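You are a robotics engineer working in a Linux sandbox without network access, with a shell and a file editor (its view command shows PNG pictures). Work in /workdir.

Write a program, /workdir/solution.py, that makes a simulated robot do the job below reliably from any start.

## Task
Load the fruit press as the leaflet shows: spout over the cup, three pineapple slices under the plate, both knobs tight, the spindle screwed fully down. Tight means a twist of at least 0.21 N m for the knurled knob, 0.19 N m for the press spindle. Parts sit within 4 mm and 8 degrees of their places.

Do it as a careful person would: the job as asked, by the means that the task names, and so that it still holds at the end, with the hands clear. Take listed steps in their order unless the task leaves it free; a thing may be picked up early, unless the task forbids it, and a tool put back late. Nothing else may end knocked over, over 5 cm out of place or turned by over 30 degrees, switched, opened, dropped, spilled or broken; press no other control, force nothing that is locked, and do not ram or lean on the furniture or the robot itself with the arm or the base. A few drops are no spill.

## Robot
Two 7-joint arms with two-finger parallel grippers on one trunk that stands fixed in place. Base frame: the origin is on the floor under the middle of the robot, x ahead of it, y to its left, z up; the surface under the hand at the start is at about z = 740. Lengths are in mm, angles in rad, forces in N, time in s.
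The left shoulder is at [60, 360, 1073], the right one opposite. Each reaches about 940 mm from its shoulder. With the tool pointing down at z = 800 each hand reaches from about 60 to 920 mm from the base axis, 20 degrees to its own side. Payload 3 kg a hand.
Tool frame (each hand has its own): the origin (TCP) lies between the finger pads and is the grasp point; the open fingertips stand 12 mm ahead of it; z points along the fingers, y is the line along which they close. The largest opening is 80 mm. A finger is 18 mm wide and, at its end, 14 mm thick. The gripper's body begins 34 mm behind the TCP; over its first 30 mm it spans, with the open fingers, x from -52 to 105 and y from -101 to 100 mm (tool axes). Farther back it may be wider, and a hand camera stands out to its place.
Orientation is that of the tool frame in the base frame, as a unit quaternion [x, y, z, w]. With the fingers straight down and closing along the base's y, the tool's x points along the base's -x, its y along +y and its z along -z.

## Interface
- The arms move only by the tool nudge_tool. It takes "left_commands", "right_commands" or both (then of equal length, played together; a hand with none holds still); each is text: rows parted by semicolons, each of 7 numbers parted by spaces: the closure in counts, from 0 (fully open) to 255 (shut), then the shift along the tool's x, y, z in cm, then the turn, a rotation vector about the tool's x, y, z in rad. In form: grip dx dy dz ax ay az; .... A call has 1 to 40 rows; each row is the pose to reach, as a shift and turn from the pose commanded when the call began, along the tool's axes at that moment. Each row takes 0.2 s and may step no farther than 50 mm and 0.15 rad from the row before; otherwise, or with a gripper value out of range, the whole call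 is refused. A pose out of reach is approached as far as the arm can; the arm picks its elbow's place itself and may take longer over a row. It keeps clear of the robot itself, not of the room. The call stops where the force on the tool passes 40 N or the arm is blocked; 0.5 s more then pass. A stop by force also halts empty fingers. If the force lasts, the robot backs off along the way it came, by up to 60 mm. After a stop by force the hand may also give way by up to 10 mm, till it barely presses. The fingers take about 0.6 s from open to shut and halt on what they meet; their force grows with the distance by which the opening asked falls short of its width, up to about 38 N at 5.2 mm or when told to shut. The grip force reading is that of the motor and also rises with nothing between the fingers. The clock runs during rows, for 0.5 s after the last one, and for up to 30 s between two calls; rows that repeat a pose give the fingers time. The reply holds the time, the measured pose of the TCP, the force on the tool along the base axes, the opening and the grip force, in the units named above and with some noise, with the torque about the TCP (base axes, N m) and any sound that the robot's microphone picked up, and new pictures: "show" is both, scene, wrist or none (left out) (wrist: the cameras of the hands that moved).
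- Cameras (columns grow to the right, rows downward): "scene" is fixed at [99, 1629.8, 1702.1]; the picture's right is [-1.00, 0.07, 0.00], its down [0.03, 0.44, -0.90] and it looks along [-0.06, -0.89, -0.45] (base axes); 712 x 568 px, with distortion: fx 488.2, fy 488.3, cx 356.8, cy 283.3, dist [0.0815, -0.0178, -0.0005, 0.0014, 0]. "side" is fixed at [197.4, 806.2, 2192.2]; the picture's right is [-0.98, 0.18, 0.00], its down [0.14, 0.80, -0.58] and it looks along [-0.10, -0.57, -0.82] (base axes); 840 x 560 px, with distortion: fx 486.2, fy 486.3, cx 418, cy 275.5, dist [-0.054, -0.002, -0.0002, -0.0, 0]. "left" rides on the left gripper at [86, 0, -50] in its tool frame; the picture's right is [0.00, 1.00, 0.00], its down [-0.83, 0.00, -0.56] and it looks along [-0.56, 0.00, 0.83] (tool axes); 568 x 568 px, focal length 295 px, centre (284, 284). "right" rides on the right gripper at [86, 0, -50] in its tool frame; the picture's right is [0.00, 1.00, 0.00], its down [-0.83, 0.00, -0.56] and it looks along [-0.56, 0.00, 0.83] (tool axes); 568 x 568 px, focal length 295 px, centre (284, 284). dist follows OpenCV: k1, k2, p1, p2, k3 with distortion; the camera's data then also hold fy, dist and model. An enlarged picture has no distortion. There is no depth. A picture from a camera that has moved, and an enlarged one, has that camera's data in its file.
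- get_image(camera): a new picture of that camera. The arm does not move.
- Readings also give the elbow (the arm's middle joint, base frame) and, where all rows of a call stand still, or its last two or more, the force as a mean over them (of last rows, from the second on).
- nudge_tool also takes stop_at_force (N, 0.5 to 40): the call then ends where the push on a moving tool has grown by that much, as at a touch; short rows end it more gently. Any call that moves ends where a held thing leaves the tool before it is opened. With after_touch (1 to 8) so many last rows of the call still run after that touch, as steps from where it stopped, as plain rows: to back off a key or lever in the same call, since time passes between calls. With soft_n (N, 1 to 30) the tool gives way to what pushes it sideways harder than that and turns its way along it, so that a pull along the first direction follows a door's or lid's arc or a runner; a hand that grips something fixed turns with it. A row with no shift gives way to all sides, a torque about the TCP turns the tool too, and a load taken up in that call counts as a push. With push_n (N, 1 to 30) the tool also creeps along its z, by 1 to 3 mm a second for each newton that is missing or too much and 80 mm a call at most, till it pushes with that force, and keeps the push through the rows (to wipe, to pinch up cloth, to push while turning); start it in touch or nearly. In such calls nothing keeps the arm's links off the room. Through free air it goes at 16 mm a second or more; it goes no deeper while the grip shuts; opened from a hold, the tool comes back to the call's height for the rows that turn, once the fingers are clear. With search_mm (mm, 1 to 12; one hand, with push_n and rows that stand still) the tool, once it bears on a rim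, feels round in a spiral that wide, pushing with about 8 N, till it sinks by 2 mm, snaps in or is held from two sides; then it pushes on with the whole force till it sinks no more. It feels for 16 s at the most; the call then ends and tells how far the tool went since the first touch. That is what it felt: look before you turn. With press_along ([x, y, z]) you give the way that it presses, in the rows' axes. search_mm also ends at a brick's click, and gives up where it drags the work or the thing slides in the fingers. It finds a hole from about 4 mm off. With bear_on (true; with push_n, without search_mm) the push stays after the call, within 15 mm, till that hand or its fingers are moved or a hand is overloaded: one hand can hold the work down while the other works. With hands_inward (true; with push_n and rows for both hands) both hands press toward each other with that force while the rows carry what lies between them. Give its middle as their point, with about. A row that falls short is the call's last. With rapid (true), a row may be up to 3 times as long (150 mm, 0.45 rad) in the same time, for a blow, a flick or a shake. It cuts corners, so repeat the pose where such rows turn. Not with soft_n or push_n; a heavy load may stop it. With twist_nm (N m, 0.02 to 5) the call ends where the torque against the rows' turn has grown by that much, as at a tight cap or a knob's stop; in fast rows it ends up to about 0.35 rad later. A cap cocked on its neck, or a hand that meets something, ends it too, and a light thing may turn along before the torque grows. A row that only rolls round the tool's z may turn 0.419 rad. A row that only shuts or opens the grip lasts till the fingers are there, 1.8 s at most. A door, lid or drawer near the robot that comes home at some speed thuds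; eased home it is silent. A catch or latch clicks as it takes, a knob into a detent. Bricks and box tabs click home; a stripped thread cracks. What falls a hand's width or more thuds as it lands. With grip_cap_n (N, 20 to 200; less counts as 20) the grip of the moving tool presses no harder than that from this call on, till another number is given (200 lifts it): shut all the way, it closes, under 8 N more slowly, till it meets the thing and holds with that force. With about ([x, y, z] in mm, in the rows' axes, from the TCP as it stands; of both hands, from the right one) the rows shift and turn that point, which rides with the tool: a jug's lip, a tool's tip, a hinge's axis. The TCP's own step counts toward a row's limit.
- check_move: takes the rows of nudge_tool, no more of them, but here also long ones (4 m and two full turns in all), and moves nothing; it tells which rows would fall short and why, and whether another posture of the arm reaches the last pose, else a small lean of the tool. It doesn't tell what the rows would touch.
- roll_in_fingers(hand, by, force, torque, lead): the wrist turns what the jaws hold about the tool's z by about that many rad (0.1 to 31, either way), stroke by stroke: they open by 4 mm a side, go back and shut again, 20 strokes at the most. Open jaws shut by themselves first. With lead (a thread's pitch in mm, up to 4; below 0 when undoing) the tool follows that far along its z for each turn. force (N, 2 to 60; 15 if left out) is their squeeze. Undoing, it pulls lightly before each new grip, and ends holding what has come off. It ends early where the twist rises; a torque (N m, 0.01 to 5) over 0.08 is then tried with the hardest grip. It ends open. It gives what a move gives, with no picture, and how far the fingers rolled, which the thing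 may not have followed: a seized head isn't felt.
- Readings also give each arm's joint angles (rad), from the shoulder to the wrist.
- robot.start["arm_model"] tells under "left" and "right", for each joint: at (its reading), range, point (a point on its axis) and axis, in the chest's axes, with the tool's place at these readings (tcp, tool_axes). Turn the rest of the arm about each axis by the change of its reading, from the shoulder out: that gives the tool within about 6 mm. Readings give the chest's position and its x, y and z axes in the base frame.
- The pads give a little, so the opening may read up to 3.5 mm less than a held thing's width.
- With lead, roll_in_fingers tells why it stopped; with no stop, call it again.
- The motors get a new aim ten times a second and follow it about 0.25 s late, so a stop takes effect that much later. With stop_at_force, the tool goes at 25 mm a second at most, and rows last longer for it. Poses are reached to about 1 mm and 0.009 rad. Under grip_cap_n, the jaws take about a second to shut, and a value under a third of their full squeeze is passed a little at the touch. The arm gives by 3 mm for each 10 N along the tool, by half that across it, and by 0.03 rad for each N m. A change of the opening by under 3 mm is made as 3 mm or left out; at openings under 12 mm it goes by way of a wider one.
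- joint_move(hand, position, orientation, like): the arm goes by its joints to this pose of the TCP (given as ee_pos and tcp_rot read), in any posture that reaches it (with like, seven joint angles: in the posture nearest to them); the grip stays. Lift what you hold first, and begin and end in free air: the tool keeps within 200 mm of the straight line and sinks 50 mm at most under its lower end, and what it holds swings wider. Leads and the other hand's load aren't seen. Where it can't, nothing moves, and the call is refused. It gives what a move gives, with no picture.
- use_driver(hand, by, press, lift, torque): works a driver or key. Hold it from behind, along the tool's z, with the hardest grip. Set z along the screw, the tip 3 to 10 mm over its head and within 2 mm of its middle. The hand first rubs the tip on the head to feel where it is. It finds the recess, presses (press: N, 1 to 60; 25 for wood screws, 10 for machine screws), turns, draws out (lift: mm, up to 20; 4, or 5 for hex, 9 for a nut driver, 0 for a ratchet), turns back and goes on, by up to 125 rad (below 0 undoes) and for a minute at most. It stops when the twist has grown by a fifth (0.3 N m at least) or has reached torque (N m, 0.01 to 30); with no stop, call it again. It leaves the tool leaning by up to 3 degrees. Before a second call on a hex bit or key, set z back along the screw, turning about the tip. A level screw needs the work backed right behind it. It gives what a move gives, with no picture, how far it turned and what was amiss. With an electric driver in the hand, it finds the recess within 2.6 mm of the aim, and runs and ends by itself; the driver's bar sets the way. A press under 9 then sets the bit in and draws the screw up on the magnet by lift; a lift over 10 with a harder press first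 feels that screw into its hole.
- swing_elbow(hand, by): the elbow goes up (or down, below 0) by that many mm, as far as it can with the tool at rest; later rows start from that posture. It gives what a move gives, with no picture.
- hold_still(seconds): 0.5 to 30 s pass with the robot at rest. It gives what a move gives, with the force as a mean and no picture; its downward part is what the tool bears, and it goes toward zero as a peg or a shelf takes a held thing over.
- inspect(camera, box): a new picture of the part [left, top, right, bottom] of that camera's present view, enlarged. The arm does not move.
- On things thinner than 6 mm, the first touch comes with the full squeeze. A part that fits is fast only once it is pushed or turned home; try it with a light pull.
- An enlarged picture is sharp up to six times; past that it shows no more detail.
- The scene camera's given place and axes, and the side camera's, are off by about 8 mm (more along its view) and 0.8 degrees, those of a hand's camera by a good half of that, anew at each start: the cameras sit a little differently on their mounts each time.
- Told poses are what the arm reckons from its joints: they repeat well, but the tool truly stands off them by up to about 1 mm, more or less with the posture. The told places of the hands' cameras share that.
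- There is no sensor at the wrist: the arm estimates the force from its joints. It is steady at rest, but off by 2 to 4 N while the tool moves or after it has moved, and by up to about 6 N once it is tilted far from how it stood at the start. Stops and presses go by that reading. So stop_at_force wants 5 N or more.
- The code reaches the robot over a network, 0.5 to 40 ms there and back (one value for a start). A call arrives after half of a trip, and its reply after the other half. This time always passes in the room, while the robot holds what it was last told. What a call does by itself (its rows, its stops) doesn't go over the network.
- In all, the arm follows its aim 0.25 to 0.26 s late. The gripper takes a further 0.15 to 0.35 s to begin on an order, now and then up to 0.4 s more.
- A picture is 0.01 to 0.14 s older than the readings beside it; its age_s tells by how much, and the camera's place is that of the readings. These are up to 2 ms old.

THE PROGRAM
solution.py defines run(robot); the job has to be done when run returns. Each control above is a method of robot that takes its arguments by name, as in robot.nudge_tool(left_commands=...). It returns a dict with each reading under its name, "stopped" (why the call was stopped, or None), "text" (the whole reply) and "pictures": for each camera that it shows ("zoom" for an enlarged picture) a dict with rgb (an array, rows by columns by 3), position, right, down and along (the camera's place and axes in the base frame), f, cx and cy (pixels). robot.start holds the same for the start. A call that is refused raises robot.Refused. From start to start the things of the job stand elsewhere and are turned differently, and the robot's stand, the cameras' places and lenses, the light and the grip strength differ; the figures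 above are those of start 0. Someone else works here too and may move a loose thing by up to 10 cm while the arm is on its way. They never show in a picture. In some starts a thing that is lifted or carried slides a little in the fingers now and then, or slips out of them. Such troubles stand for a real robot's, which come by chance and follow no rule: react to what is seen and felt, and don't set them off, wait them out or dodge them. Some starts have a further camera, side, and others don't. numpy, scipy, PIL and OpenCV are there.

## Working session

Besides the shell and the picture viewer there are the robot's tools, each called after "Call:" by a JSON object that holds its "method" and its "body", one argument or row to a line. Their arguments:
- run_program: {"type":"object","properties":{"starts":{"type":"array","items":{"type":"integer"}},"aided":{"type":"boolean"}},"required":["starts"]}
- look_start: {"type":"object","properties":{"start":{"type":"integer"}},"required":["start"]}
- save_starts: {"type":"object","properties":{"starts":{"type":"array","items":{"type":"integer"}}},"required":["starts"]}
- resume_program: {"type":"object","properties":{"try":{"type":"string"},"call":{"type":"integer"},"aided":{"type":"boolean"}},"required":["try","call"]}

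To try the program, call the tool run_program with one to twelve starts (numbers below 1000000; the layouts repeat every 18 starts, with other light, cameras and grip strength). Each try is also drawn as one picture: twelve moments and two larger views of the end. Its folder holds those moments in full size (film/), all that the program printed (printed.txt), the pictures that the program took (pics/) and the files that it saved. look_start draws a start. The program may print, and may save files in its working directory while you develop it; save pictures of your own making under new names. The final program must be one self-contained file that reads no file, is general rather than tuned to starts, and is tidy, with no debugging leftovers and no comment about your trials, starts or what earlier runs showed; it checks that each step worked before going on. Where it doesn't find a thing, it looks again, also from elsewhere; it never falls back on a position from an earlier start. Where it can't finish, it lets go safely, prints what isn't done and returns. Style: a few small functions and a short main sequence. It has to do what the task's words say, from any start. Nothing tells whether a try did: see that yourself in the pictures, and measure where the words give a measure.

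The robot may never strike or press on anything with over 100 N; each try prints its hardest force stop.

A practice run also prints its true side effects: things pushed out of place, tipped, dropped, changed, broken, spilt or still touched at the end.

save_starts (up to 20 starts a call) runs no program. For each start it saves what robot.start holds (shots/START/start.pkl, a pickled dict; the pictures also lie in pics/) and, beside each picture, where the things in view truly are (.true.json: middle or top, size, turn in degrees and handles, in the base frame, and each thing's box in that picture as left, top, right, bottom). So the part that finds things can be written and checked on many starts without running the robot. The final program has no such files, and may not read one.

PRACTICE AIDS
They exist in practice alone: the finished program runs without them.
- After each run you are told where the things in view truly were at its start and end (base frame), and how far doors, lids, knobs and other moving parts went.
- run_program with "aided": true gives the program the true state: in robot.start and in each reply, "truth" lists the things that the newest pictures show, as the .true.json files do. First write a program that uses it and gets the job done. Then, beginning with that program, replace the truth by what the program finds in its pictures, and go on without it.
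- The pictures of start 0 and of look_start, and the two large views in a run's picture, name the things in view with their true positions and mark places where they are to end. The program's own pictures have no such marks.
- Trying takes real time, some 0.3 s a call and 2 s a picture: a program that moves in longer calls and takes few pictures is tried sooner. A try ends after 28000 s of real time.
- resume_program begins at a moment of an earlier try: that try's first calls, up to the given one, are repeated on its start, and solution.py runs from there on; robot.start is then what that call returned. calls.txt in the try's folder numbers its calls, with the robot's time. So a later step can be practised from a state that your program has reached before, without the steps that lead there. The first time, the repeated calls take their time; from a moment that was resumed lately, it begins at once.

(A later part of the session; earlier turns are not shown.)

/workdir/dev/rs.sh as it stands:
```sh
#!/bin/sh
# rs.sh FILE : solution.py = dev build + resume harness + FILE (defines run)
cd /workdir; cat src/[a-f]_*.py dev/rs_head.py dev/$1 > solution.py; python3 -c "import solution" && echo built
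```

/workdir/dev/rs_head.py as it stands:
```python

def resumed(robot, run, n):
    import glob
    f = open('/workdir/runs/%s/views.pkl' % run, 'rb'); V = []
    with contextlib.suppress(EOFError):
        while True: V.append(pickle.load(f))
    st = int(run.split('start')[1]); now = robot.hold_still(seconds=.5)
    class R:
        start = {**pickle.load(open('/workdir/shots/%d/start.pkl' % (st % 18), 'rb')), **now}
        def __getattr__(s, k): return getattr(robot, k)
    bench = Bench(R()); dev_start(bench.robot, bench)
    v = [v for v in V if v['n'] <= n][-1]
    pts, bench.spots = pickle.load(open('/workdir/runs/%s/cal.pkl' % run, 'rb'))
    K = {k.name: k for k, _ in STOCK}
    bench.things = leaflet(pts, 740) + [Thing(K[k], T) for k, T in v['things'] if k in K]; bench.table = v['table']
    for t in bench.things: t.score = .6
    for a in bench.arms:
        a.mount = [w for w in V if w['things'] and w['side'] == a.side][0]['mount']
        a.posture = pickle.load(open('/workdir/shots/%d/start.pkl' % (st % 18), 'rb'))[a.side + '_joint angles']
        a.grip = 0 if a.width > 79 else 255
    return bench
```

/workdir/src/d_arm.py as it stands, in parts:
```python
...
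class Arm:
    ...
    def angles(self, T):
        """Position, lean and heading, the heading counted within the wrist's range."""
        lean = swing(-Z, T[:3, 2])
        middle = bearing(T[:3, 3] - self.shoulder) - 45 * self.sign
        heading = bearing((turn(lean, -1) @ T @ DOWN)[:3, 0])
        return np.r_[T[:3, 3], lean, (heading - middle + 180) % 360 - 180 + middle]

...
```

Call:
{"method": "run_program", "body": {
  "starts": [148,149,150,151,152,153,154,155]
}}

```text
start 148: the program ran to its end; ended at 1487 s after 648 calls; force stops 0; side effects: none; picture: runs/047_start148/film.png
truly, at the start (base frame, mm): fruit press frame middle [598.0, -50.0, 829.0], turned -91.0 degrees; juice cup middle [721.0, 377.0, 760.0], turned 75.0 degrees; spouted juice pan middle [662.0, 140.0, 755.0], turned -89.0 degrees; perforated sleeve middle [697.0, 248.0, 779.0], turned -89.0 degrees; pineapple slice middle [549.0, 281.0, 752.0], turned -89.0 degrees; pineapple slice middle [392.0, 233.0, 748.0], turned 16.0 degrees; pineapple slice middle [553.0, 109.0, 752.0], turned 11.0 degrees; press plate middle [460.0, -340.0, 757.0], turned 38.0 degrees; press crossbar middle [596.0, -314.0, 770.0], turned -86.0 degrees; knurled knob middle [721.0, -321.0, 749.0], turned 27.0 degrees; knurled knob middle [471.0, -441.0, 754.0], turned -80.0 degrees; press spindle middle [672.0, -234.0, 767.0], turned -118.0 degrees; red press tray middle [623.0, 197.0, 745.0], turned -89.0 degrees; press parts board middle [596.0, -314.0, 765.0], turned -86.0 degrees
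truly, at the end (base frame, mm): fruit press frame middle [598.0, -50.0, 829.0], turned -91.0 degrees; juice cup middle [536.0, -49.0, 772.0], turned 94.0 degrees; spouted juice pan middle [613.0, -51.0, 807.0], turned -91.0 degrees; perforated sleeve middle [627.0, -50.0, 835.0], turned -107.0 degrees; pineapple slice middle [628.0, -50.0, 829.0], turned -119.0 degrees; pineapple slice middle [628.0, -51.0, 846.0], turned -13.0 degrees; pineapple slice middle [630.0, -49.0, 812.0], turned -2.0 degrees; press plate middle [628.0, -50.0, 866.0], turned 91.0 degrees; press crossbar middle [629.0, -51.0, 902.0], turned -91.0 degrees; knurled knob middle [630.0, 17.0, 915.0], turned 131.0 degrees; knurled knob middle [627.0, -119.0, 915.0], turned -72.0 degrees; press spindle middle [629.0, -51.0, 924.0], turned -111.0 degrees; press parts board middle [596.0, -314.0, 765.0], turned -86.0 degrees

start 149: the program ran to its end; ended at 1610 s after 688 calls; force stops 0; side effects: none; picture: runs/047_start149/film.png
truly, at the start (base frame, mm): fruit press frame middle [601.0, -215.0, 829.0], turned -93.0 degrees; juice cup middle [603.0, 140.0, 764.0], turned 179.0 degrees; spouted juice pan middle [646.0, -17.0, 755.0], turned -94.0 degrees; perforated sleeve middle [692.0, 88.0, 779.0], turned -94.0 degrees; pineapple slice middle [502.0, 232.0, 748.0], turned -31.0 degrees; pineapple slice middle [541.0, 49.0, 752.0], turned -44.0 degrees; pineapple slice middle [535.0, -37.0, 752.0], turned 6.0 degrees; press plate middle [470.0, -518.0, 757.0], turned -88.0 degrees; press crossbar middle [607.0, -470.0, 770.0], turned -89.0 degrees; knurled knob middle [725.0, -379.0, 753.0], turned 144.0 degrees; knurled knob middle [556.0, -585.0, 759.0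], turned -127.0 degrees; press spindle middle [701.0, -537.0, 767.0], turned 63.0 degrees; red press tray middle [613.0, 43.0, 745.0], turned -94.0 degrees; press parts board middle [607.0, -470.0, 765.0], turned -89.0 degrees; fruit press leaflet middle [876.0, -199.0, 873.0], turned -90.0 degrees
truly, at the end (base frame, mm): fruit press frame middle [601.0, -215.0, 829.0], turned -93.0 degrees; juice cup middle [539.0, -212.0, 772.0], turned 166.0 degrees; spouted juice pan middle [617.0, -216.0, 807.0], turned -93.0 degrees; perforated sleeve middle [631.0, -217.0, 835.0], turned -80.0 degrees; pineapple slice middle [631.0, -216.0, 846.0], turned -48.0 degrees; pineapple slice middle [629.0, -216.0, 829.0], turned -77.0 degrees; pineapple slice middle [632.0, -216.0, 812.0], turned -10.0 degrees; press plate middle [632.0, -216.0, 866.0], turned -61.0 degrees; press crossbar middle [631.0, -217.0, 902.0], turned -93.0 degrees; knurled knob middle [634.0, -149.0, 915.0], turned -116.0 degrees; knurled knob middle [627.0, -285.0, 915.0], turned -122.0 degrees; press spindle middle [631.0, -217.0, 924.0], turned 149.0 degrees; press parts board middle [607.0, -470.0, 765.0], turned -89.0 degrees

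start 150: the program ran to its end; ended at 1853 s after 804 calls; force stops 0; side effects: none; picture: runs/047_start150/film.png
truly, at the start (base frame, mm): fruit press frame middle [717.0, -3.0, 829.0], turned 174.0 degrees; juice cup middle [703.0, 332.0, 764.0], turned -157.0 degrees; spouted juice pan middle [756.0, 204.0, 755.0], turned -91.0 degrees; perforated sleeve middle [770.0, 435.0, 775.0], turned 59.0 degrees; pineapple slice middle [546.0, 274.0, 748.0], turned -171.0 degrees; pineapple slice middle [545.0, 397.0, 748.0], turned -158.0 degrees; pineapple slice middle [633.0, 171.0, 752.0], turned 143.0 degrees; press plate middle [609.0, -287.0, 761.0], turned 87.0 degrees; press crossbar middle [700.0, -255.0, 770.0], turned -90.0 degrees; knurled knob middle [784.0, -327.0, 759.0], turned -142.0 degrees; knurled knob middle [675.0, -385.0, 751.0], turned 49.0 degrees; press spindle middle [807.0, -220.0, 762.0], turned -81.0 degrees; red press tray middle [720.0, 263.0, 745.0], turned -91.0 degrees; press parts board middle [700.0, -255.0, 765.0], turned -90.0 degrees; fruit press leaflet middle [969.0, 25.0, 873.0], turned -90.0 degrees
truly, at the end (base frame, mm): fruit press frame middle [717.0, -3.0, 829.0], turned 174.0 degrees; juice cup middle [723.0, 58.0, 772.0], turned -145.0 degrees; spouted juice pan middle [716.0, -18.0, 807.0], turned 174.0 degrees; perforated sleeve middle [715.0, -32.0, 835.0], turned 42.0 degrees; pineapple slice middle [714.0, -30.0, 829.0], turned -164.0 degrees; pineapple slice middle [714.0, -32.0, 846.0], turned -166.0 degrees; pineapple slice middle [715.0, -31.0, 812.0], turned 155.0 degrees; press plate middle [714.0, -32.0, 866.0], turned 47.0 degrees; press crossbar middle [714.0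, -33.0, 902.0], turned 174.0 degrees; knurled knob middle [782.0, -39.0, 915.0], turned -148.0 degrees; knurled knob middle [646.0, -26.0, 915.0], turned -109.0 degrees; press spindle middle [714.0, -33.0, 924.0], turned -113.0 degrees
sleeve: it is not where it was; trying again

start 151: the program ran to its end; ended at 1476 s after 648 calls; force stops 0; side effects: none; picture: runs/047_start151/film.png
truly, at the start (base frame, mm): fruit press frame middle [632.0, -151.0, 829.0], turned 90.0 degrees; juice cup middle [682.0, 189.0, 764.0], turned -89.0 degrees; spouted juice pan middle [707.0, 41.0, 755.0], turned -89.0 degrees; perforated sleeve middle [743.0, 150.0, 779.0], turned -89.0 degrees; pineapple slice middle [439.0, 136.0, 748.0], turned 165.0 degrees; pineapple slice middle [596.0, 98.0, 752.0], turned -39.0 degrees; pineapple slice middle [597.0, 12.0, 752.0], turned 11.0 degrees; press plate middle [573.0, -398.0, 761.0], turned 131.0 degrees; press crossbar middle [664.0, -403.0, 770.0], turned -93.0 degrees; knurled knob middle [755.0, -333.0, 759.0], turned -55.0 degrees; knurled knob middle [568.0, -541.0, 749.0], turned -28.0 degrees; press spindle middle [795.0, -454.0, 762.0], turned 24.0 degrees; press parts board middle [664.0, -403.0, 765.0], turned -93.0 degrees; red press tray middle [668.0, 99.0, 745.0], turned -89.0 degrees
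truly, at the end (base frame, mm): fruit press frame middle [632.0, -150.0, 829.0], turned 90.0 degrees; juice cup middle [695.0, -151.0, 772.0], turned 58.0 degrees; spouted juice pan middle [616.0, -151.0, 807.0], turned 90.0 degrees; perforated sleeve middle [603.0, -151.0, 835.0], turned -105.0 degrees; pineapple slice middle [603.0, -150.0, 846.0], turned 134.0 degrees; pineapple slice middle [602.0, -150.0, 829.0], turned -36.0 degrees; pineapple slice middle [604.0, -151.0, 812.0], turned 18.0 degrees; press plate middle [603.0, -151.0, 866.0], turned -172.0 degrees; press crossbar middle [602.0, -151.0, 902.0], turned 90.0 degrees; knurled knob middle [602.0, -219.0, 915.0], turned -65.0 degrees; knurled knob middle [602.0, -83.0, 915.0], turned -42.0 degrees; press spindle middle [602.0, -151.0, 924.0], turned 82.0 degrees; press parts board middle [664.0, -403.0, 765.0], turned -93.0 degrees

start 152: the program ran to its end; ended at 1459 s after 613 calls; force stops 0; side effects: none; picture: runs/047_start152/film.png
truly, at the start (base frame, mm): fruit press frame middle [600.0, -50.0, 829.0], turned -90.0 degrees; juice cup middle [681.0, 295.0, 764.0], turned -43.0 degrees; spouted juice pan middle [648.0, 157.0, 755.0], turned -90.0 degrees; perforated sleeve middle [672.0, 384.0, 775.0], turned -87.0 degrees; pineapple slice middle [557.0, 292.0, 752.0], turned -157.0 degrees; pineapple slice middle [366.0, 317.0, 748.0], turned -103.0 degrees; pineapple slice middle [538.0, 129.0, 752.0], turned 10.0 degrees; press plate middle [532.0, -451.0, 757.0], turned -123.0 degrees; press crossbar middle [596.0, -309.0, 770.0], turned -92.0 degrees; knurled knob middle [720.0, -191.0, 751.0], turned -62.0 degrees; knurled knob middle [433.0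, -400.0, 749.0], turned 178.0 degrees; press spindle middle [544.0, -205.0, 765.0], turned 88.0 degrees; red press tray middle [610.0, 215.0, 745.0], turned -90.0 degrees; press parts board middle [596.0, -309.0, 765.0], turned -92.0 degrees; fruit press leaflet middle [871.0, -66.0, 873.0], turned -91.0 degrees
truly, at the end (base frame, mm): fruit press frame middle [600.0, -50.0, 829.0], turned -90.0 degrees; juice cup middle [538.0, -49.0, 772.0], turned -26.0 degrees; spouted juice pan middle [616.0, -50.0, 807.0], turned -90.0 degrees; perforated sleeve middle [630.0, -51.0, 835.0], turned -121.0 degrees; pineapple slice middle [630.0, -50.0, 829.0], turned -177.0 degrees; pineapple slice middle [630.0, -50.0, 812.0], turned -9.0 degrees; press plate middle [630.0, -51.0, 866.0], turned -76.0 degrees; press crossbar middle [631.0, -50.0, 902.0], turned -90.0 degrees; knurled knob middle [630.0, 18.0, 915.0], turned -11.0 degrees; knurled knob middle [630.0, -118.0, 915.0], turned -159.0 degrees; press spindle middle [631.0, -50.0, 924.0], turned 107.0 degrees; press parts board middle [596.0, -309.0, 765.0], turned -92.0 degrees

start 153: the program ran to its end; ended at 1538 s after 653 calls; force stops 0; side effects: none; picture: runs/047_start153/film.png
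truly, at the start (base frame, mm): fruit press frame middle [604.0, -150.0, 829.0], turned -90.0 degrees; juice cup middle [673.0, 269.0, 760.0], turned -114.0 degrees; spouted juice pan middle [647.0, 57.0, 755.0], turned -90.0 degrees; perforated sleeve middle [685.0, 165.0, 779.0], turned -90.0 degrees; pineapple slice middle [555.0, 195.0, 752.0], turned 100.0 degrees; pineapple slice middle [577.0, 285.0, 748.0], turned 169.0 degrees; pineapple slice middle [528.0, 60.0, 752.0], turned -16.0 degrees; press plate middle [434.0, -446.0, 751.0], turned -147.0 degrees; press crossbar middle [618.0, -404.0, 770.0], turned -83.0 degrees; knurled knob middle [524.0, -373.0, 759.0], turned 154.0 degrees; knurled knob middle [563.0, -525.0, 759.0], turned -128.0 degrees; press spindle middle [671.0, -351.0, 767.0], turned -131.0 degrees; red press tray middle [610.0, 115.0, 745.0], turned -90.0 degrees; press parts board middle [618.0, -404.0, 765.0], turned -83.0 degrees; fruit press leaflet middle [864.0, -167.0, 873.0], turned -91.0 degrees
truly, at the end (base frame, mm): fruit press frame middle [604.0, -150.0, 829.0], turned -90.0 degrees; juice cup middle [541.0, -150.0, 772.0], turned -96.0 degrees; spouted juice pan middle [620.0, -150.0, 807.0], turned -90.0 degrees; perforated sleeve middle [634.0, -151.0, 835.0], turned -91.0 degrees; pineapple slice middle [634.0, -150.0, 829.0], turned 88.0 degrees; pineapple slice middle [635.0, -151.0, 846.0], turned 158.0 degrees; pineapple slice middle [635.0, -150.0, 812.0], turned -45.0 degrees; press plate middle [634.0, -152.0, 866.0], turned -124.0 degrees; press crossbar middle [635.0, -150.0, 902.0], turned -90.0 degrees; knurled knob middle [634.0, -82.0, 915.0], turned 163.0 degrees; knurled knob middle [634.0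, -218.0, 915.0], turned -118.0 degrees; press spindle middle [635.0, -150.0, 924.0], turned -116.0 degrees; press parts board middle [618.0, -404.0, 765.0], turned -83.0 degrees
pan: stopped in row 4 (right hand): the held thing left the tool; the commanded pose is now the measured one; trying again

start 154: the program ran to its end; ended at 933 s after 494 calls; force stops 0; side effects: none; picture: runs/047_start154/film.png
truly, at the start (base frame, mm): fruit press frame middle [667.0, -108.0, 829.0], turned -83.0 degrees; juice cup middle [677.0, 331.0, 760.0], turned -55.0 degrees; spouted juice pan middle [700.0, 105.0, 755.0], turned -90.0 degrees; perforated sleeve middle [738.0, 213.0, 779.0], turned -90.0 degrees; pineapple slice middle [584.0, 168.0, 752.0], turned 5.0 degrees; pineapple slice middle [478.0, 154.0, 748.0], turned -93.0 degrees; pineapple slice middle [591.0, 77.0, 752.0], turned 10.0 degrees; press plate middle [502.0, -347.0, 751.0], turned -4.0 degrees; press crossbar middle [650.0, -355.0, 770.0], turned -90.0 degrees; knurled knob middle [754.0, -260.0, 759.0], turned -163.0 degrees; knurled knob middle [578.0, -350.0, 759.0], turned 107.0 degrees; press spindle middle [809.0, -347.0, 757.0], turned 2.0 degrees; press parts board middle [650.0, -355.0, 765.0], turned -90.0 degrees; red press tray middle [663.0, 163.0, 745.0], turned -90.0 degrees; fruit press leaflet middle [922.0, -159.0, 873.0], turned -88.0 degrees
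truly, at the end (base frame, mm): fruit press frame middle [667.0, -108.0, 829.0], turned -83.0 degrees; juice cup middle [604.0, -115.0, 772.0], turned -33.0 degrees; spouted juice pan middle [682.0, -106.0, 807.0], turned -84.0 degrees; perforated sleeve middle [696.0, -105.0, 835.0], turned -88.0 degrees; pineapple slice middle [695.0, -105.0, 829.0], turned 27.0 degrees; pineapple slice middle [696.0, -105.0, 846.0], turned -125.0 degrees; pineapple slice middle [697.0, -105.0, 812.0], turned -13.0 degrees; press plate middle [696.0, -105.0, 866.0], turned 9.0 degrees; press crossbar middle [698.0, -105.0, 902.0], turned -83.0 degrees; knurled knob middle [689.0, -37.0, 915.0], turned -90.0 degrees; knurled knob middle [802.0, -180.0, 754.0], turned -109.0 degrees; press spindle middle [809.0, -347.0, 757.0], turned 2.0 degrees; press parts board middle [650.0, -355.0, 765.0], turned -90.0 degrees
Stopped: there is no way to take the knob. Not done: knobs, spindle.

start 155: the program ran to its end; ended at 1503 s after 648 calls; force stops 0; side effects: none; picture: runs/047_start155/film.png
truly, at the start (base frame, mm): fruit press frame middle [724.0, -106.0, 829.0], turned -89.0 degrees; juice cup middle [735.0, 244.0, 764.0], turned -85.0 degrees; spouted juice pan middle [771.0, 99.0, 755.0], turned -85.0 degrees; perforated sleeve middle [798.0, 210.0, 779.0], turned -85.0 degrees; pineapple slice middle [656.0, 212.0, 752.0], turned 125.0 degrees; pineapple slice middle [522.0, 188.0, 748.0], turned 126.0 degrees; pineapple slice middle [664.0, 61.0, 752.0], turned 15.0 degrees; press plate middle [607.0, -352.0, 761.0], turned 175.0 degrees; press crossbar middle [700.0, -355.0, 770.0], turned -90.0 degrees; knurled knob middle [786.0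, -249.0, 759.0], turned -118.0 degrees; knurled knob middle [588.0, -502.0, 749.0], turned 60.0 degrees; press spindle middle [763.0, -464.0, 762.0], turned 113.0 degrees; red press tray middle [728.0, 153.0, 745.0], turned -85.0 degrees; press parts board middle [700.0, -355.0, 765.0], turned -90.0 degrees
truly, at the end (base frame, mm): fruit press frame middle [724.0, -106.0, 829.0], turned -89.0 degrees; juice cup middle [662.0, -108.0, 772.0], turned -67.0 degrees; spouted juice pan middle [739.0, -106.0, 807.0], turned -89.0 degrees; perforated sleeve middle [755.0, -106.0, 835.0], turned -132.0 degrees; pineapple slice middle [754.0, -106.0, 829.0], turned 144.0 degrees; pineapple slice middle [754.0, -105.0, 846.0], turned 96.0 degrees; pineapple slice middle [754.0, -107.0, 812.0], turned 6.0 degrees; press plate middle [755.0, -106.0, 866.0], turned 177.0 degrees; press crossbar middle [754.0, -106.0, 902.0], turned -88.0 degrees; knurled knob middle [752.0, -38.0, 915.0], turned -134.0 degrees; knurled knob middle [755.0, -174.0, 915.0], turned 54.0 degrees; press spindle middle [754.0, -106.0, 924.0], turned -145.0 degrees
```

```bash
cd /workdir; cmp solution.py dev/final_047.py && echo same; tail -32 runs/047_start154/calls.txt | awk '{printf "%s:%s:%s ", $1,$2,substr($4,1,5)}'; echo; ls runs/047_start154/pics | grep png | tail -14 | tr '\n' ' '; sed -n 294,412p src/e_job.py; grep -n "^KNOB" -A8 src/b_shapes.py; grep -n "^class Grip" -A22 src/b_shapes.py
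```

```text
same
463:853.7:nudge 464:854.6:nudge 465:858.6:nudge 466:860.2:nudge 467:860.2:get_i 468:861.2:nudge 469:862.1:nudge 470:863.4:nudge 471:866.6:nudge 472:866.6:get_i 473:867.9:nudge 474:867.9:get_i 475:869.6:nudge 476:870.5:nudge 477:874.4:nudge 478:875.5:nudge 479:877.0:nudge 480:878.8:nudge 481:878.9:check 482:880.2:nudge 483:882.4:nudge 484:882.4:get_i 485:882.5:check 486:884.9:nudge 487:884.9:get_i 488:891.5:check 489:895.5:nudge 490:895.5:get_i 491:895.6:check 492:899.2:nudge 493:899.2:get_i 494:933.5:nudge 
489_right.png 492_right.png 495_right.png 498_right.png 501_right.png 505_right.png 507_right.png 512_right.png 517_right.png 520_right.png 530_right.png 533_right.png 536_right.png 539_right.png # ---------------------------------------------------------------- planning

def holds(grip, leans):
    """The tool's poses in a thing's frame."""
    return np.array([turn(Z, way) @ grip.pose @ turn(Z, flip) @ turn(Y, lean) @ DOWN
                     for way in grip.ways for flip in (0, 180) for lean in leans])


def easiest(bench, thing, arms, options, goals):
    """The least awkward arm, hold and goal with which the thing can be taken and put down, if there are any."""
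    kind, grip, held, known = thing.kind, thing.grip, arms[0].load is thing, {}

    def checked(arm, T, width, slack):
        key = arm, width, *np.round(T.ravel(), 1)
        if key not in known:
            P = bench.cleared(arm, T, width)
            known[key] = P if P[2, 3] - T[2, 3] <= slack and bench.reaches(arm, shift(0, 0, 30) @ P, P) else None
        return known[key]

    def cost(arm, T, slack):
        lowest = (T[..., 2, :3] @ BODY.points[::7].T).min(-1) + T[..., 2, 3]
        return np.where(lowest + slack > bench.table, arm.strain(T), np.inf)

    slack, drop = grip.slack * (1.3 - bench.room / 10), 12 if grip.rough else 4 if kind is SLICE else 1.5
    costs = np.array([cost(arm, goals[:, None] @ options, slack + drop)
                      + (0 if held else cost(arm, thing.pose @ options, slack)) for arm in arms])
    costs += 2 * (1 + options[:, 2, 2]) + 8 * (kind is PAN) * (options[:, 1, 0] > 0)
    for T in bench.blocked:
        costs += 11 * (norm((thing.pose @ options - T) * [50, 50, 50, 1], axis=(1, 2)) < 30)
    for index in np.argsort(costs, axis=None)[:(costs < 30).sum()]:
        a, g, h = np.unravel_index(index, costs.shape)
        arm = arms[a]
        grasp = arm.pose if held else checked(arm, thing.pose @ options[h], bench.opening(thing), slack)
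        if grasp is not None:
            hold, load, arm.load = inv(thing.pose) @ grasp, arm.load, thing
            end = checked(arm, goals[g] @ hold, grip.release, drop)
            arm.load = load
            if end is not None:
                log('  plan', arm.side, 'cost %.1f' % costs[a, g, h], 'room', bench.room, 'w', thing.grip.width, 'pick', arm.angles(grasp), 'put', arm.angles(end), len(known))  # dev
                return arm, options[h], goals[g]


def plan(bench, thing, goals, grips, leans):
    """How to bring the thing to one of the goals, with as much room round the hand as there is."""
    carrier = [arm for arm in bench.arms if arm.load is thing]
    choices = itertools.product([thing.grip] if carrier else grips, (8, 5, 3))
    for thing.grip, bench.room in sorted(choices, key=lambda choice: choice[1] < 5):
        options = carrier[0].hold[None] if carrier else holds(thing.grip, leans)
        if way := easiest(bench, thing, carrier or bench.arms, options, np.array(goals)):
            return way
    log('  no plan')  # dev


def rough_grips(bench, thing):
    """Pinches from above wherever the thing, as it lies, has two fairly parallel sides and nothing else would
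    come between the fingers; the most central first."""
    points, middle = thing.points, carry(thing.pose, thing.kind.middle)
    others = np.vstack([t.points for t in bench.besides(thing)])
    sites = sorted([middle, *points[::len(points) // 24]], key=lambda site: norm(site - middle))

    def between(T, points, reach, more=0):
        x, y, z = carry(inv(T), points).T
        return y[(abs(x) < 9 + more) & (abs(y) < reach) & (z > -12 - more)]

    for site in sites:
        poses = [shift(site + 3 * Z) @ turn(Z, way) for way in range(0, 180, 15)]
        spans = [between(T, points, 72) for T in poses]
        widths = np.array([np.ptp(span) if len(span) else np.inf for span in spans])
        steady = widths < np.minimum(np.roll(widths, 1), np.roll(widths, -1)) + 1.5
        for T, span, width in itertools.compress(zip(poses, spans, widths), steady):
            T = T @ shift(0, span.min() + width / 2, 0)
            parallel = np.ptp(between(T, points, 72, 4)) < min(width + 5, 72)
            if parallel and not len(between(T, others, width / 2 + 8, -2)):
                yield Grip(inv(thing.pose) @ T, width, 3, [0], True)


def plan_aside(bench, thing):
    """A plan to put the thing on a bare spot in easy reach of both hands, as nearly upright as can be,
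    and turned toward the way in which it goes on the frame."""
    kind, (frame,) = thing.kind, bench.all(FRAME)
    spots = bench.spots[bench.spots[:, 3] > min(kind.size + 25, bench.spots[:, 3].max() - 1)]
    points = np.vstack([t.points[::5] for t in bench.besides(thing)])
    room = np.minimum(spots[:, 3], norm(spots[:, None, :2] - points[:, :2], axis=2).min(1)).clip(0, kind.size + 90)
    spot = spots[(room - .15 * norm(spots[:, :2] - [480, -100], axis=1)).argmax()]

    def goals(T, headings):
        T = T @ shift(-kind.middle)
        foot = shift(spot[:2], bench.table - carry(T, kind.points)[:, 2].min())
        return [foot @ turn(Z, heading) @ T for heading in headings]

    for lean in kind.releases:
        headings = range(-60, 61, 15) if lean > 60 and not kind.period else range(0, 360, 15)
        if kind.period and not lean:
            headings = bearing(frame.pose[:3, 0]) + np.arange(-75, 76, 15)
        ends = goals(turn(kind.grips[0].pose[:3, 1], lean), headings)
        if way := plan(bench, thing, ends, kind.grips, range(-180, 180, 10)):
            return way
    for share in (1, .7, .4, 0):
        righted = turn(swing(thing.pose[:3, 2], Z), share) @ shift(-thing.pose[:3, 3]) @ thing.pose
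        ends = goals(righted, range(0, 360, 30))
        if way := plan(bench, thing, ends, rough_grips(bench, thing), range(-40, 41, 20)):
            return way


def lies_flat(bench, thing):
    """Whether all of the thing lies over one surface, at the tilt that it has there."""
    over = np.isfinite(entry(bench.besides(thing), thing.points, -Z))
    return over.all() == over.any() and abs(tilt(thing.pose) - thing.kind.rests[0]) < 4


def plan_seat(bench, thing, goal):
    """A plan to seat the thing, in a hold that suits its fit and lets the camera see it go in."""
    if thing.kind is SPINDLE and not lies_flat(bench, thing):
        return None                             # propped up, its tilt is too unsure to aim its tip
    goals = [goal @ turn(Z, a) for a in range(0, 1 if thing.kind.period else 360, 15)]
    leans = {KNOB: range(-20, 21, 10), SPINDLE: range(-50, 1, 10)}.get(thing.kind, range(-40, 41, 10))
    return plan(bench, thing, goals, thing.kind.grips[:1], leans)


156:KNOB = Kind('knob', [disc(0, 7, 9), disc(7, 17.2, 14.6), disc(18, 18, 4.1), disc(0, 0, 4.1)], (0, 0, 12.5), 'dark',
157-            rests=(0, 53, 90, 180), releases=(0, 20, 53, 73, 90, 110, 180), least=.45,
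158-            grips=[Grip(shift(13 * Z), 29, 11)])
159-SPINDLE = Kind('spindle', [disc(0, 13, 5.7), disc(13, 62, 7), disc(62, 70, 11), disc(70, 87, 26), disc(88, 90, 7)],
160-               (0, 0, 79), 'red', rests=(72, 65, 79, 180), least=.32,
161-               grips=[Grip(shift(79 * Z), 53, 9), Grip(shift(46 * Z), 14, 6), Grip(shift(36 * Z), 14, 6),
162-                      Grip(shift(25, 0, 78.5) @ turn(Y, 90) @ turn(Z, 90), 17.5, 3, range(120, 241, 15))])
163-
164-BODY = Kind('gripper', [block(-60, -34, (-24, 24), (-101, 101)), block(-112, -60, (-32, 32), (-103, 103)),
56:class Grip(NamedTuple):
57-    """Where the fingers shut (along that pose's y), on what width, how much higher they may, and from which
58-    sides. In a rough grip the thing may turn, so that the width that they find can't be foretold."""
59-    pose: np.ndarray
60-    width: float
61-    slack: float
62-    ways: Sequence = range(0, 180, 15)
63-    rough: bool = False
64-
65-    @property
66-    def release(self):
67-        return min(self.width + (24 if self.rough else 7), 80)
68-
69-    def holds(self, width, tolerance):
70-        return width > .7 if self.rough else abs(width - self.width) <= tolerance
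71-
72-
73-class Kind:
74-    """A sort of thing. Its key point has the colour; `period` is the turn after which it looks the same
75-    (0: round). `rests` are the tilts at which it lies on a table and `releases` those at which to put it
76-    down there, the best first. It counts as seen from the score `least` on."""
77-
78-    def __init__(self, name, prisms, key=(0, 0, 0), colour=None, period=0, rests=(0,), releases=(), grips=(), least=.5):
```

```bash
cd /workdir; cat > dev/mont.py <<'EOF'
import sys,glob,numpy as np,cv2
d='runs/%s/pics/'%sys.argv[1]
fs=sorted(glob.glob(d+'*_right.png')+glob.glob(d+'*_left.png'))[-int(sys.argv[2]):]
ims=[]
for f in fs:
    im=cv2.resize(cv2.imread(f),(440,440),interpolation=cv2.INTER_AREA)
    cv2.putText(im,f.split('/')[-1][:-4],(4,16),0,0.55,(0,255,255),2)
    ims.append(im)
while len(ims)%4: ims.append(np.zeros_like(ims[0]))
cv2.imwrite('/tmp/m.png',np.vstack([np.hstack(ims[i:i+4]) for i in range(0,len(ims),4)]))
EOF
python3 dev/mont.py 047_start154 8
```

```text
(no output)
```

View /tmp/m.png

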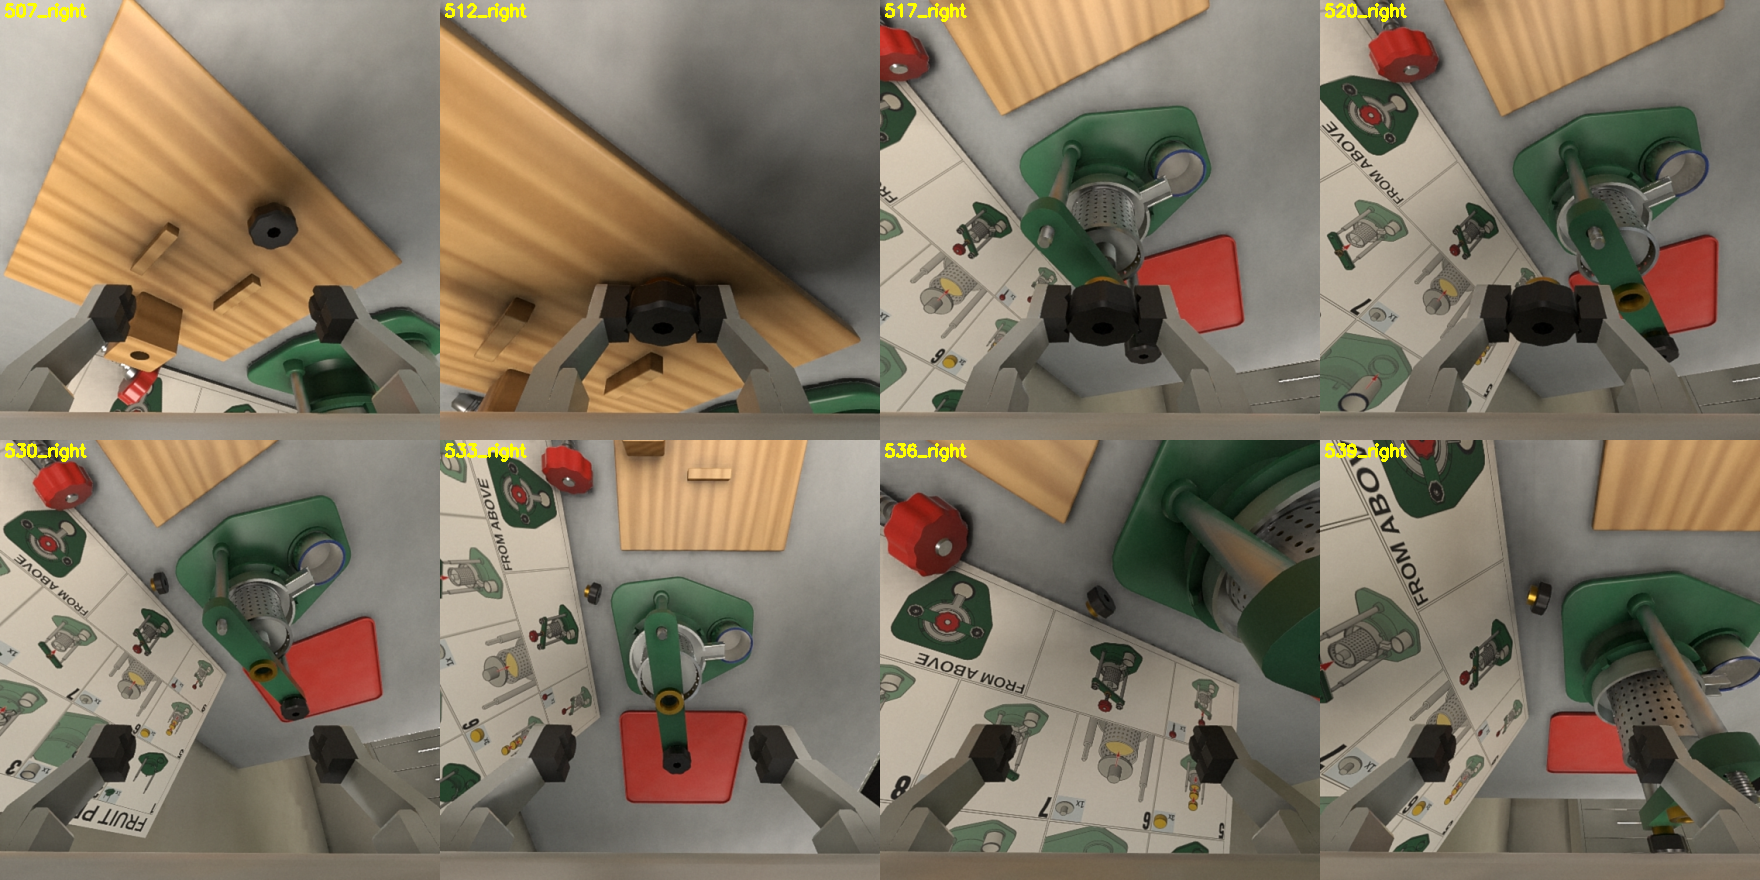

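```bash
cd /workdir; cat > dev/x5.py <<'EOF'
def run(robot):
    arm = Arm(robot, 'right'); arm.grip = 255
    r = robot.start
    print(r.get('stopped'), r['text'][:700])
    p = robot.get_image(camera='right')
    print([(x['name'], x['centre'], x['tilt'], x['yaw']) for x in p.get('truth', []) if 'knob' in x['name'] or 'frame' in x['name'] or 'cross' in x['name']])
    print(arm.angles(arm.pose), arm.width)
EOF
dev/rs.sh x5.py
```

```text
built
```

Call:
{"method": "resume_program", "body": {
  "try": "047_start154",
  "call": 476,
  "aided": true
}}

```text
start 154: the program ran to its end; ended at 870 s after 1 calls; force stops 0; side effects: press knob1 is still touched; picture: runs/048_start154/film.png
truly, at the start (base frame, mm): fruit press frame middle [667.0, -108.0, 829.0], turned -83.0 degrees; juice cup middle [677.0, 331.0, 760.0], turned -55.0 degrees; spouted juice pan middle [700.0, 105.0, 755.0], turned -90.0 degrees; perforated sleeve middle [738.0, 213.0, 779.0], turned -90.0 degrees; pineapple slice middle [584.0, 168.0, 752.0], turned 5.0 degrees; pineapple slice middle [478.0, 154.0, 748.0], turned -93.0 degrees; pineapple slice middle [591.0, 77.0, 752.0], turned 10.0 degrees; press plate middle [502.0, -347.0, 751.0], turned -4.0 degrees; press crossbar middle [650.0, -355.0, 770.0], turned -90.0 degrees; knurled knob middle [754.0, -260.0, 759.0], turned -163.0 degrees; knurled knob middle [578.0, -350.0, 759.0], turned 107.0 degrees; press spindle middle [809.0, -347.0, 757.0], turned 2.0 degrees; press parts board middle [650.0, -355.0, 765.0], turned -90.0 degrees; red press tray middle [663.0, 163.0, 745.0], turned -90.0 degrees; fruit press leaflet middle [922.0, -159.0, 873.0], turned -88.0 degrees
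truly, at the end (base frame, mm): fruit press frame middle [667.0, -108.0, 829.0], turned -83.0 degrees; juice cup middle [604.0, -115.0, 772.0], turned -33.0 degrees; spouted juice pan middle [682.0, -106.0, 807.0], turned -84.0 degrees; perforated sleeve middle [696.0, -105.0, 835.0], turned -88.0 degrees; pineapple slice middle [695.0, -105.0, 829.0], turned 27.0 degrees; pineapple slice middle [696.0, -105.0, 846.0], turned -125.0 degrees; pineapple slice middle [697.0, -105.0, 812.0], turned -13.0 degrees; press plate middle [696.0, -105.0, 866.0], turned 9.0 degrees; press crossbar middle [698.0, -105.0, 902.0], turned -83.0 degrees; knurled knob middle [689.0, -37.0, 915.0], turned -90.0 degrees; knurled knob middle [704.0, -176.0, 954.0], turned 135.0 degrees; press spindle middle [809.0, -347.0, 757.0], turned 2.0 degrees; fruit press leaflet middle [922.0, -159.0, 873.0], turned -88.0 degrees; press parts board middle [650.0, -355.0, 765.0], turned -90.0 degrees; red press tray middle [663.0, 163.0, 745.0], turned -90.0 degrees
None time: 870.5
left_ee_pos: [400.2, 450.3, 1079.9]
left_tcp_rot: [-0.001, 1.0, -0.001, 0.001]
left_contact_force: [-2.4, 1.4, 2.5]
left_torque: [0.04, -0.33, 0.03]
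left_width: 80.1
left_finger_force: 0.0
left_joint angles: [-0.508, -0.642, 0.225, 2.639, 0.15, 1.136, -0.387]
left_elbow: [-39.9, 282.9, 1374.1]
right_ee_pos: [703.7, -175.9, 958.6]
right_tcp_rot: [-0.551, 0.834, -0.003, -0.004]
right_contact_force: [0.3, -2.1, -0.5]
right_torque: [0.36, 0.05, 0.07]
right_width: 27.7
right_finger_force: 34.7
right_joint angles: [0.124, 0.487, 0.182, 1.689, -0.112, 0.979, -0.82]
right_elbow: [275.9, -318.1, 1314.1]
right joints allow a turn about the tool's z of: [3.142, -3.142]
chest position: [-0.0
[('fruit press frame', [667.0, -108.0, 829.0], 0, -83.0), ('press crossbar', [698.0, -105.0, 902.0], 0, -83.0), ('knurled knob', [689.0, -37.0, 915.0], 0, -90.0), ('knurled knob', [704.0, -176.0, 954.0], 0, 135.0)]
[ 703.7 -175.9  958.6   -0.5    0.2    0.    66.9] 27.7
```

Call:
{"method": "resume_program", "body": {
  "try": "047_start154",
  "call": 477,
  "aided": true
}}

```text
start 154: the program ran to its end; ended at 874 s after 1 calls; force stops 0; side effects: press knob1 is still touched; picture: runs/049_start154/film.png
truly, at the start (base frame, mm): fruit press frame middle [667.0, -108.0, 829.0], turned -83.0 degrees; juice cup middle [677.0, 331.0, 760.0], turned -55.0 degrees; spouted juice pan middle [700.0, 105.0, 755.0], turned -90.0 degrees; perforated sleeve middle [738.0, 213.0, 779.0], turned -90.0 degrees; pineapple slice middle [584.0, 168.0, 752.0], turned 5.0 degrees; pineapple slice middle [478.0, 154.0, 748.0], turned -93.0 degrees; pineapple slice middle [591.0, 77.0, 752.0], turned 10.0 degrees; press plate middle [502.0, -347.0, 751.0], turned -4.0 degrees; press crossbar middle [650.0, -355.0, 770.0], turned -90.0 degrees; knurled knob middle [754.0, -260.0, 759.0], turned -163.0 degrees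; knurled knob middle [578.0, -350.0, 759.0], turned 107.0 degrees; press spindle middle [809.0, -347.0, 757.0], turned 2.0 degrees; press parts board middle [650.0, -355.0, 765.0], turned -90.0 degrees; red press tray middle [663.0, 163.0, 745.0], turned -90.0 degrees; fruit press leaflet middle [922.0, -159.0, 873.0], turned -88.0 degrees
truly, at the end (base frame, mm): fruit press frame middle [667.0, -108.0, 829.0], turned -83.0 degrees; juice cup middle [604.0, -115.0, 772.0], turned -33.0 degrees; spouted juice pan middle [682.0, -106.0, 807.0], turned -84.0 degrees; perforated sleeve middle [696.0, -105.0, 835.0], turned -88.0 degrees; pineapple slice middle [696.0, -105.0, 846.0], turned -125.0 degrees; press plate middle [696.0, -105.0, 866.0], turned 9.0 degrees; press crossbar middle [698.0, -105.0, 902.0], turned -83.0 degrees; knurled knob middle [689.0, -37.0, 915.0], turned -90.0 degrees; knurled knob middle [704.0, -176.0, 927.0], turned 135.0 degrees; press spindle middle [809.0, -347.0, 757.0], turned 2.0 degrees; fruit press leaflet middle [922.0, -159.0, 873.0], turned -88.0 degrees; press parts board middle [650.0, -355.0, 765.0], turned -90.0 degrees; red press tray middle [663.0, 163.0, 745.0], turned -90.0 degrees
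stopped in row 17 (right hand): the force on the tool changed by as much as was asked; the commanded pose now lies on the row's line, as far along as the tool got time: 874.4
left_ee_pos: [400.2, 450.3, 1079.8]
left_tcp_rot: [-0.001, 1.0, -0.001, 0.001]
left_contact_force: [-2.2, 1.2, 2.4]
left_torque: [0.06, -0.31, 0.03]
left_width: 80.1
left_finger_force: 0.0
left_joint angles: [-0.508, -0.642, 0.225, 2.639, 0.15, 1.136, -0.387]
left_elbow: [-39.9, 282.9, 1374.1]
right_ee_pos: [704.1, -175.7, 931.3]
right_tcp_rot: [-0.551, 0.834, -0.003, -0.004]
right_contact_force: [-1.0, -2.4, 1.2]
right_torque: [0.23, 0.01, 0.05]
right_width: 27.7
right_finger_force: 34.7
right_joint angles: [0.127, 0.525, 0.176, 1.705, -0.12, 0.929, -0.815]
right_elbow: [284.9, -317.1, 1306.1]
right joints allow a turn about the tool's z of: [3.491, -3.142]
chest position: [-0.0
[('fruit press frame', [667.0, -108.0, 829.0], 0, -83.0), ('press crossbar', [698.0, -105.0, 902.0], 0, -83.0), ('knurled knob', [689.0, -37.0, 915.0], 0, -90.0), ('knurled knob', [704.0, -176.0, 927.0], 0, 135.0)]
[ 704.1 -175.7  931.3   -0.5    0.2    0.    66.9] 27.7
```

Call:
{"method": "resume_program", "body": {
  "try": "047_start154",
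  "call": 478,
  "aided": true
}}

```text
start 154: the program ran to its end; ended at 876 s after 1 calls; force stops 0; side effects: press knob1 is still touched; picture: runs/050_start154/film.png
truly, at the start (base frame, mm): fruit press frame middle [667.0, -108.0, 829.0], turned -83.0 degrees; juice cup middle [677.0, 331.0, 760.0], turned -55.0 degrees; spouted juice pan middle [700.0, 105.0, 755.0], turned -90.0 degrees; perforated sleeve middle [738.0, 213.0, 779.0], turned -90.0 degrees; pineapple slice middle [584.0, 168.0, 752.0], turned 5.0 degrees; pineapple slice middle [478.0, 154.0, 748.0], turned -93.0 degrees; pineapple slice middle [591.0, 77.0, 752.0], turned 10.0 degrees; press plate middle [502.0, -347.0, 751.0], turned -4.0 degrees; press crossbar middle [650.0, -355.0, 770.0], turned -90.0 degrees; knurled knob middle [754.0, -260.0, 759.0], turned -163.0 degrees; knurled knob middle [578.0, -350.0, 759.0], turned 107.0 degrees; press spindle middle [809.0, -347.0, 757.0], turned 2.0 degrees; press parts board middle [650.0, -355.0, 765.0], turned -90.0 degrees; red press tray middle [663.0, 163.0, 745.0], turned -90.0 degrees; fruit press leaflet middle [922.0, -159.0, 873.0], turned -88.0 degrees
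truly, at the end (base frame, mm): fruit press frame middle [667.0, -108.0, 829.0], turned -83.0 degrees; juice cup middle [604.0, -115.0, 772.0], turned -33.0 degrees; spouted juice pan middle [682.0, -106.0, 807.0], turned -84.0 degrees; perforated sleeve middle [696.0, -105.0, 835.0], turned -88.0 degrees; pineapple slice middle [695.0, -105.0, 829.0], turned 27.0 degrees; pineapple slice middle [696.0, -105.0, 846.0], turned -125.0 degrees; press plate middle [696.0, -105.0, 866.0], turned 9.0 degrees; press crossbar middle [698.0, -105.0, 902.0], turned -83.0 degrees; knurled knob middle [689.0, -37.0, 915.0], turned -90.0 degrees; knurled knob middle [704.0, -176.0, 927.0], turned 135.0 degrees; press spindle middle [809.0, -347.0, 757.0], turned 2.0 degrees; fruit press leaflet middle [922.0, -159.0, 873.0], turned -88.0 degrees; press parts board middle [650.0, -355.0, 765.0], turned -90.0 degrees; red press tray middle [663.0, 163.0, 745.0], turned -90.0 degrees
None time: 875.5
left_ee_pos: [400.0, 450.3, 1079.9]
left_tcp_rot: [-0.001, 1.0, -0.001, 0.001]
left_contact_force: [-2.3, 1.5, 2.4]
left_torque: [0.03, -0.32, 0.03]
left_width: 80.1
left_finger_force: 0.0
left_joint angles: [-0.508, -0.642, 0.225, 2.639, 0.15, 1.136, -0.387]
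left_elbow: [-39.9, 282.9, 1374.1]
right_ee_pos: [704.3, -175.6, 931.3]
right_tcp_rot: [-0.551, 0.834, -0.003, -0.002]
right_contact_force: [-2.4, -2.9, 6.3]
right_torque: [0.27, 0.04, 0.07]
right_width: 27.7
right_finger_force: 34.7
right_joint angles: [0.126, 0.525, 0.176, 1.705, -0.12, 0.925, -0.815]
right_elbow: [284.9, -317.1, 1306.1]
right joints allow a turn about the tool's z of: [3.491, -3.142]
chest position: [-0.2
[('fruit press frame', [667.0, -108.0, 829.0], 0, -83.0), ('press crossbar', [698.0, -105.0, 902.0], 0, -83.0), ('knurled knob', [689.0, -37.0, 915.0], 0, -90.0), ('knurled knob', [704.0, -176.0, 927.0], 0, 135.0)]
[ 704.3 -175.6  931.3   -0.4    0.     0.    66.9] 27.7
```

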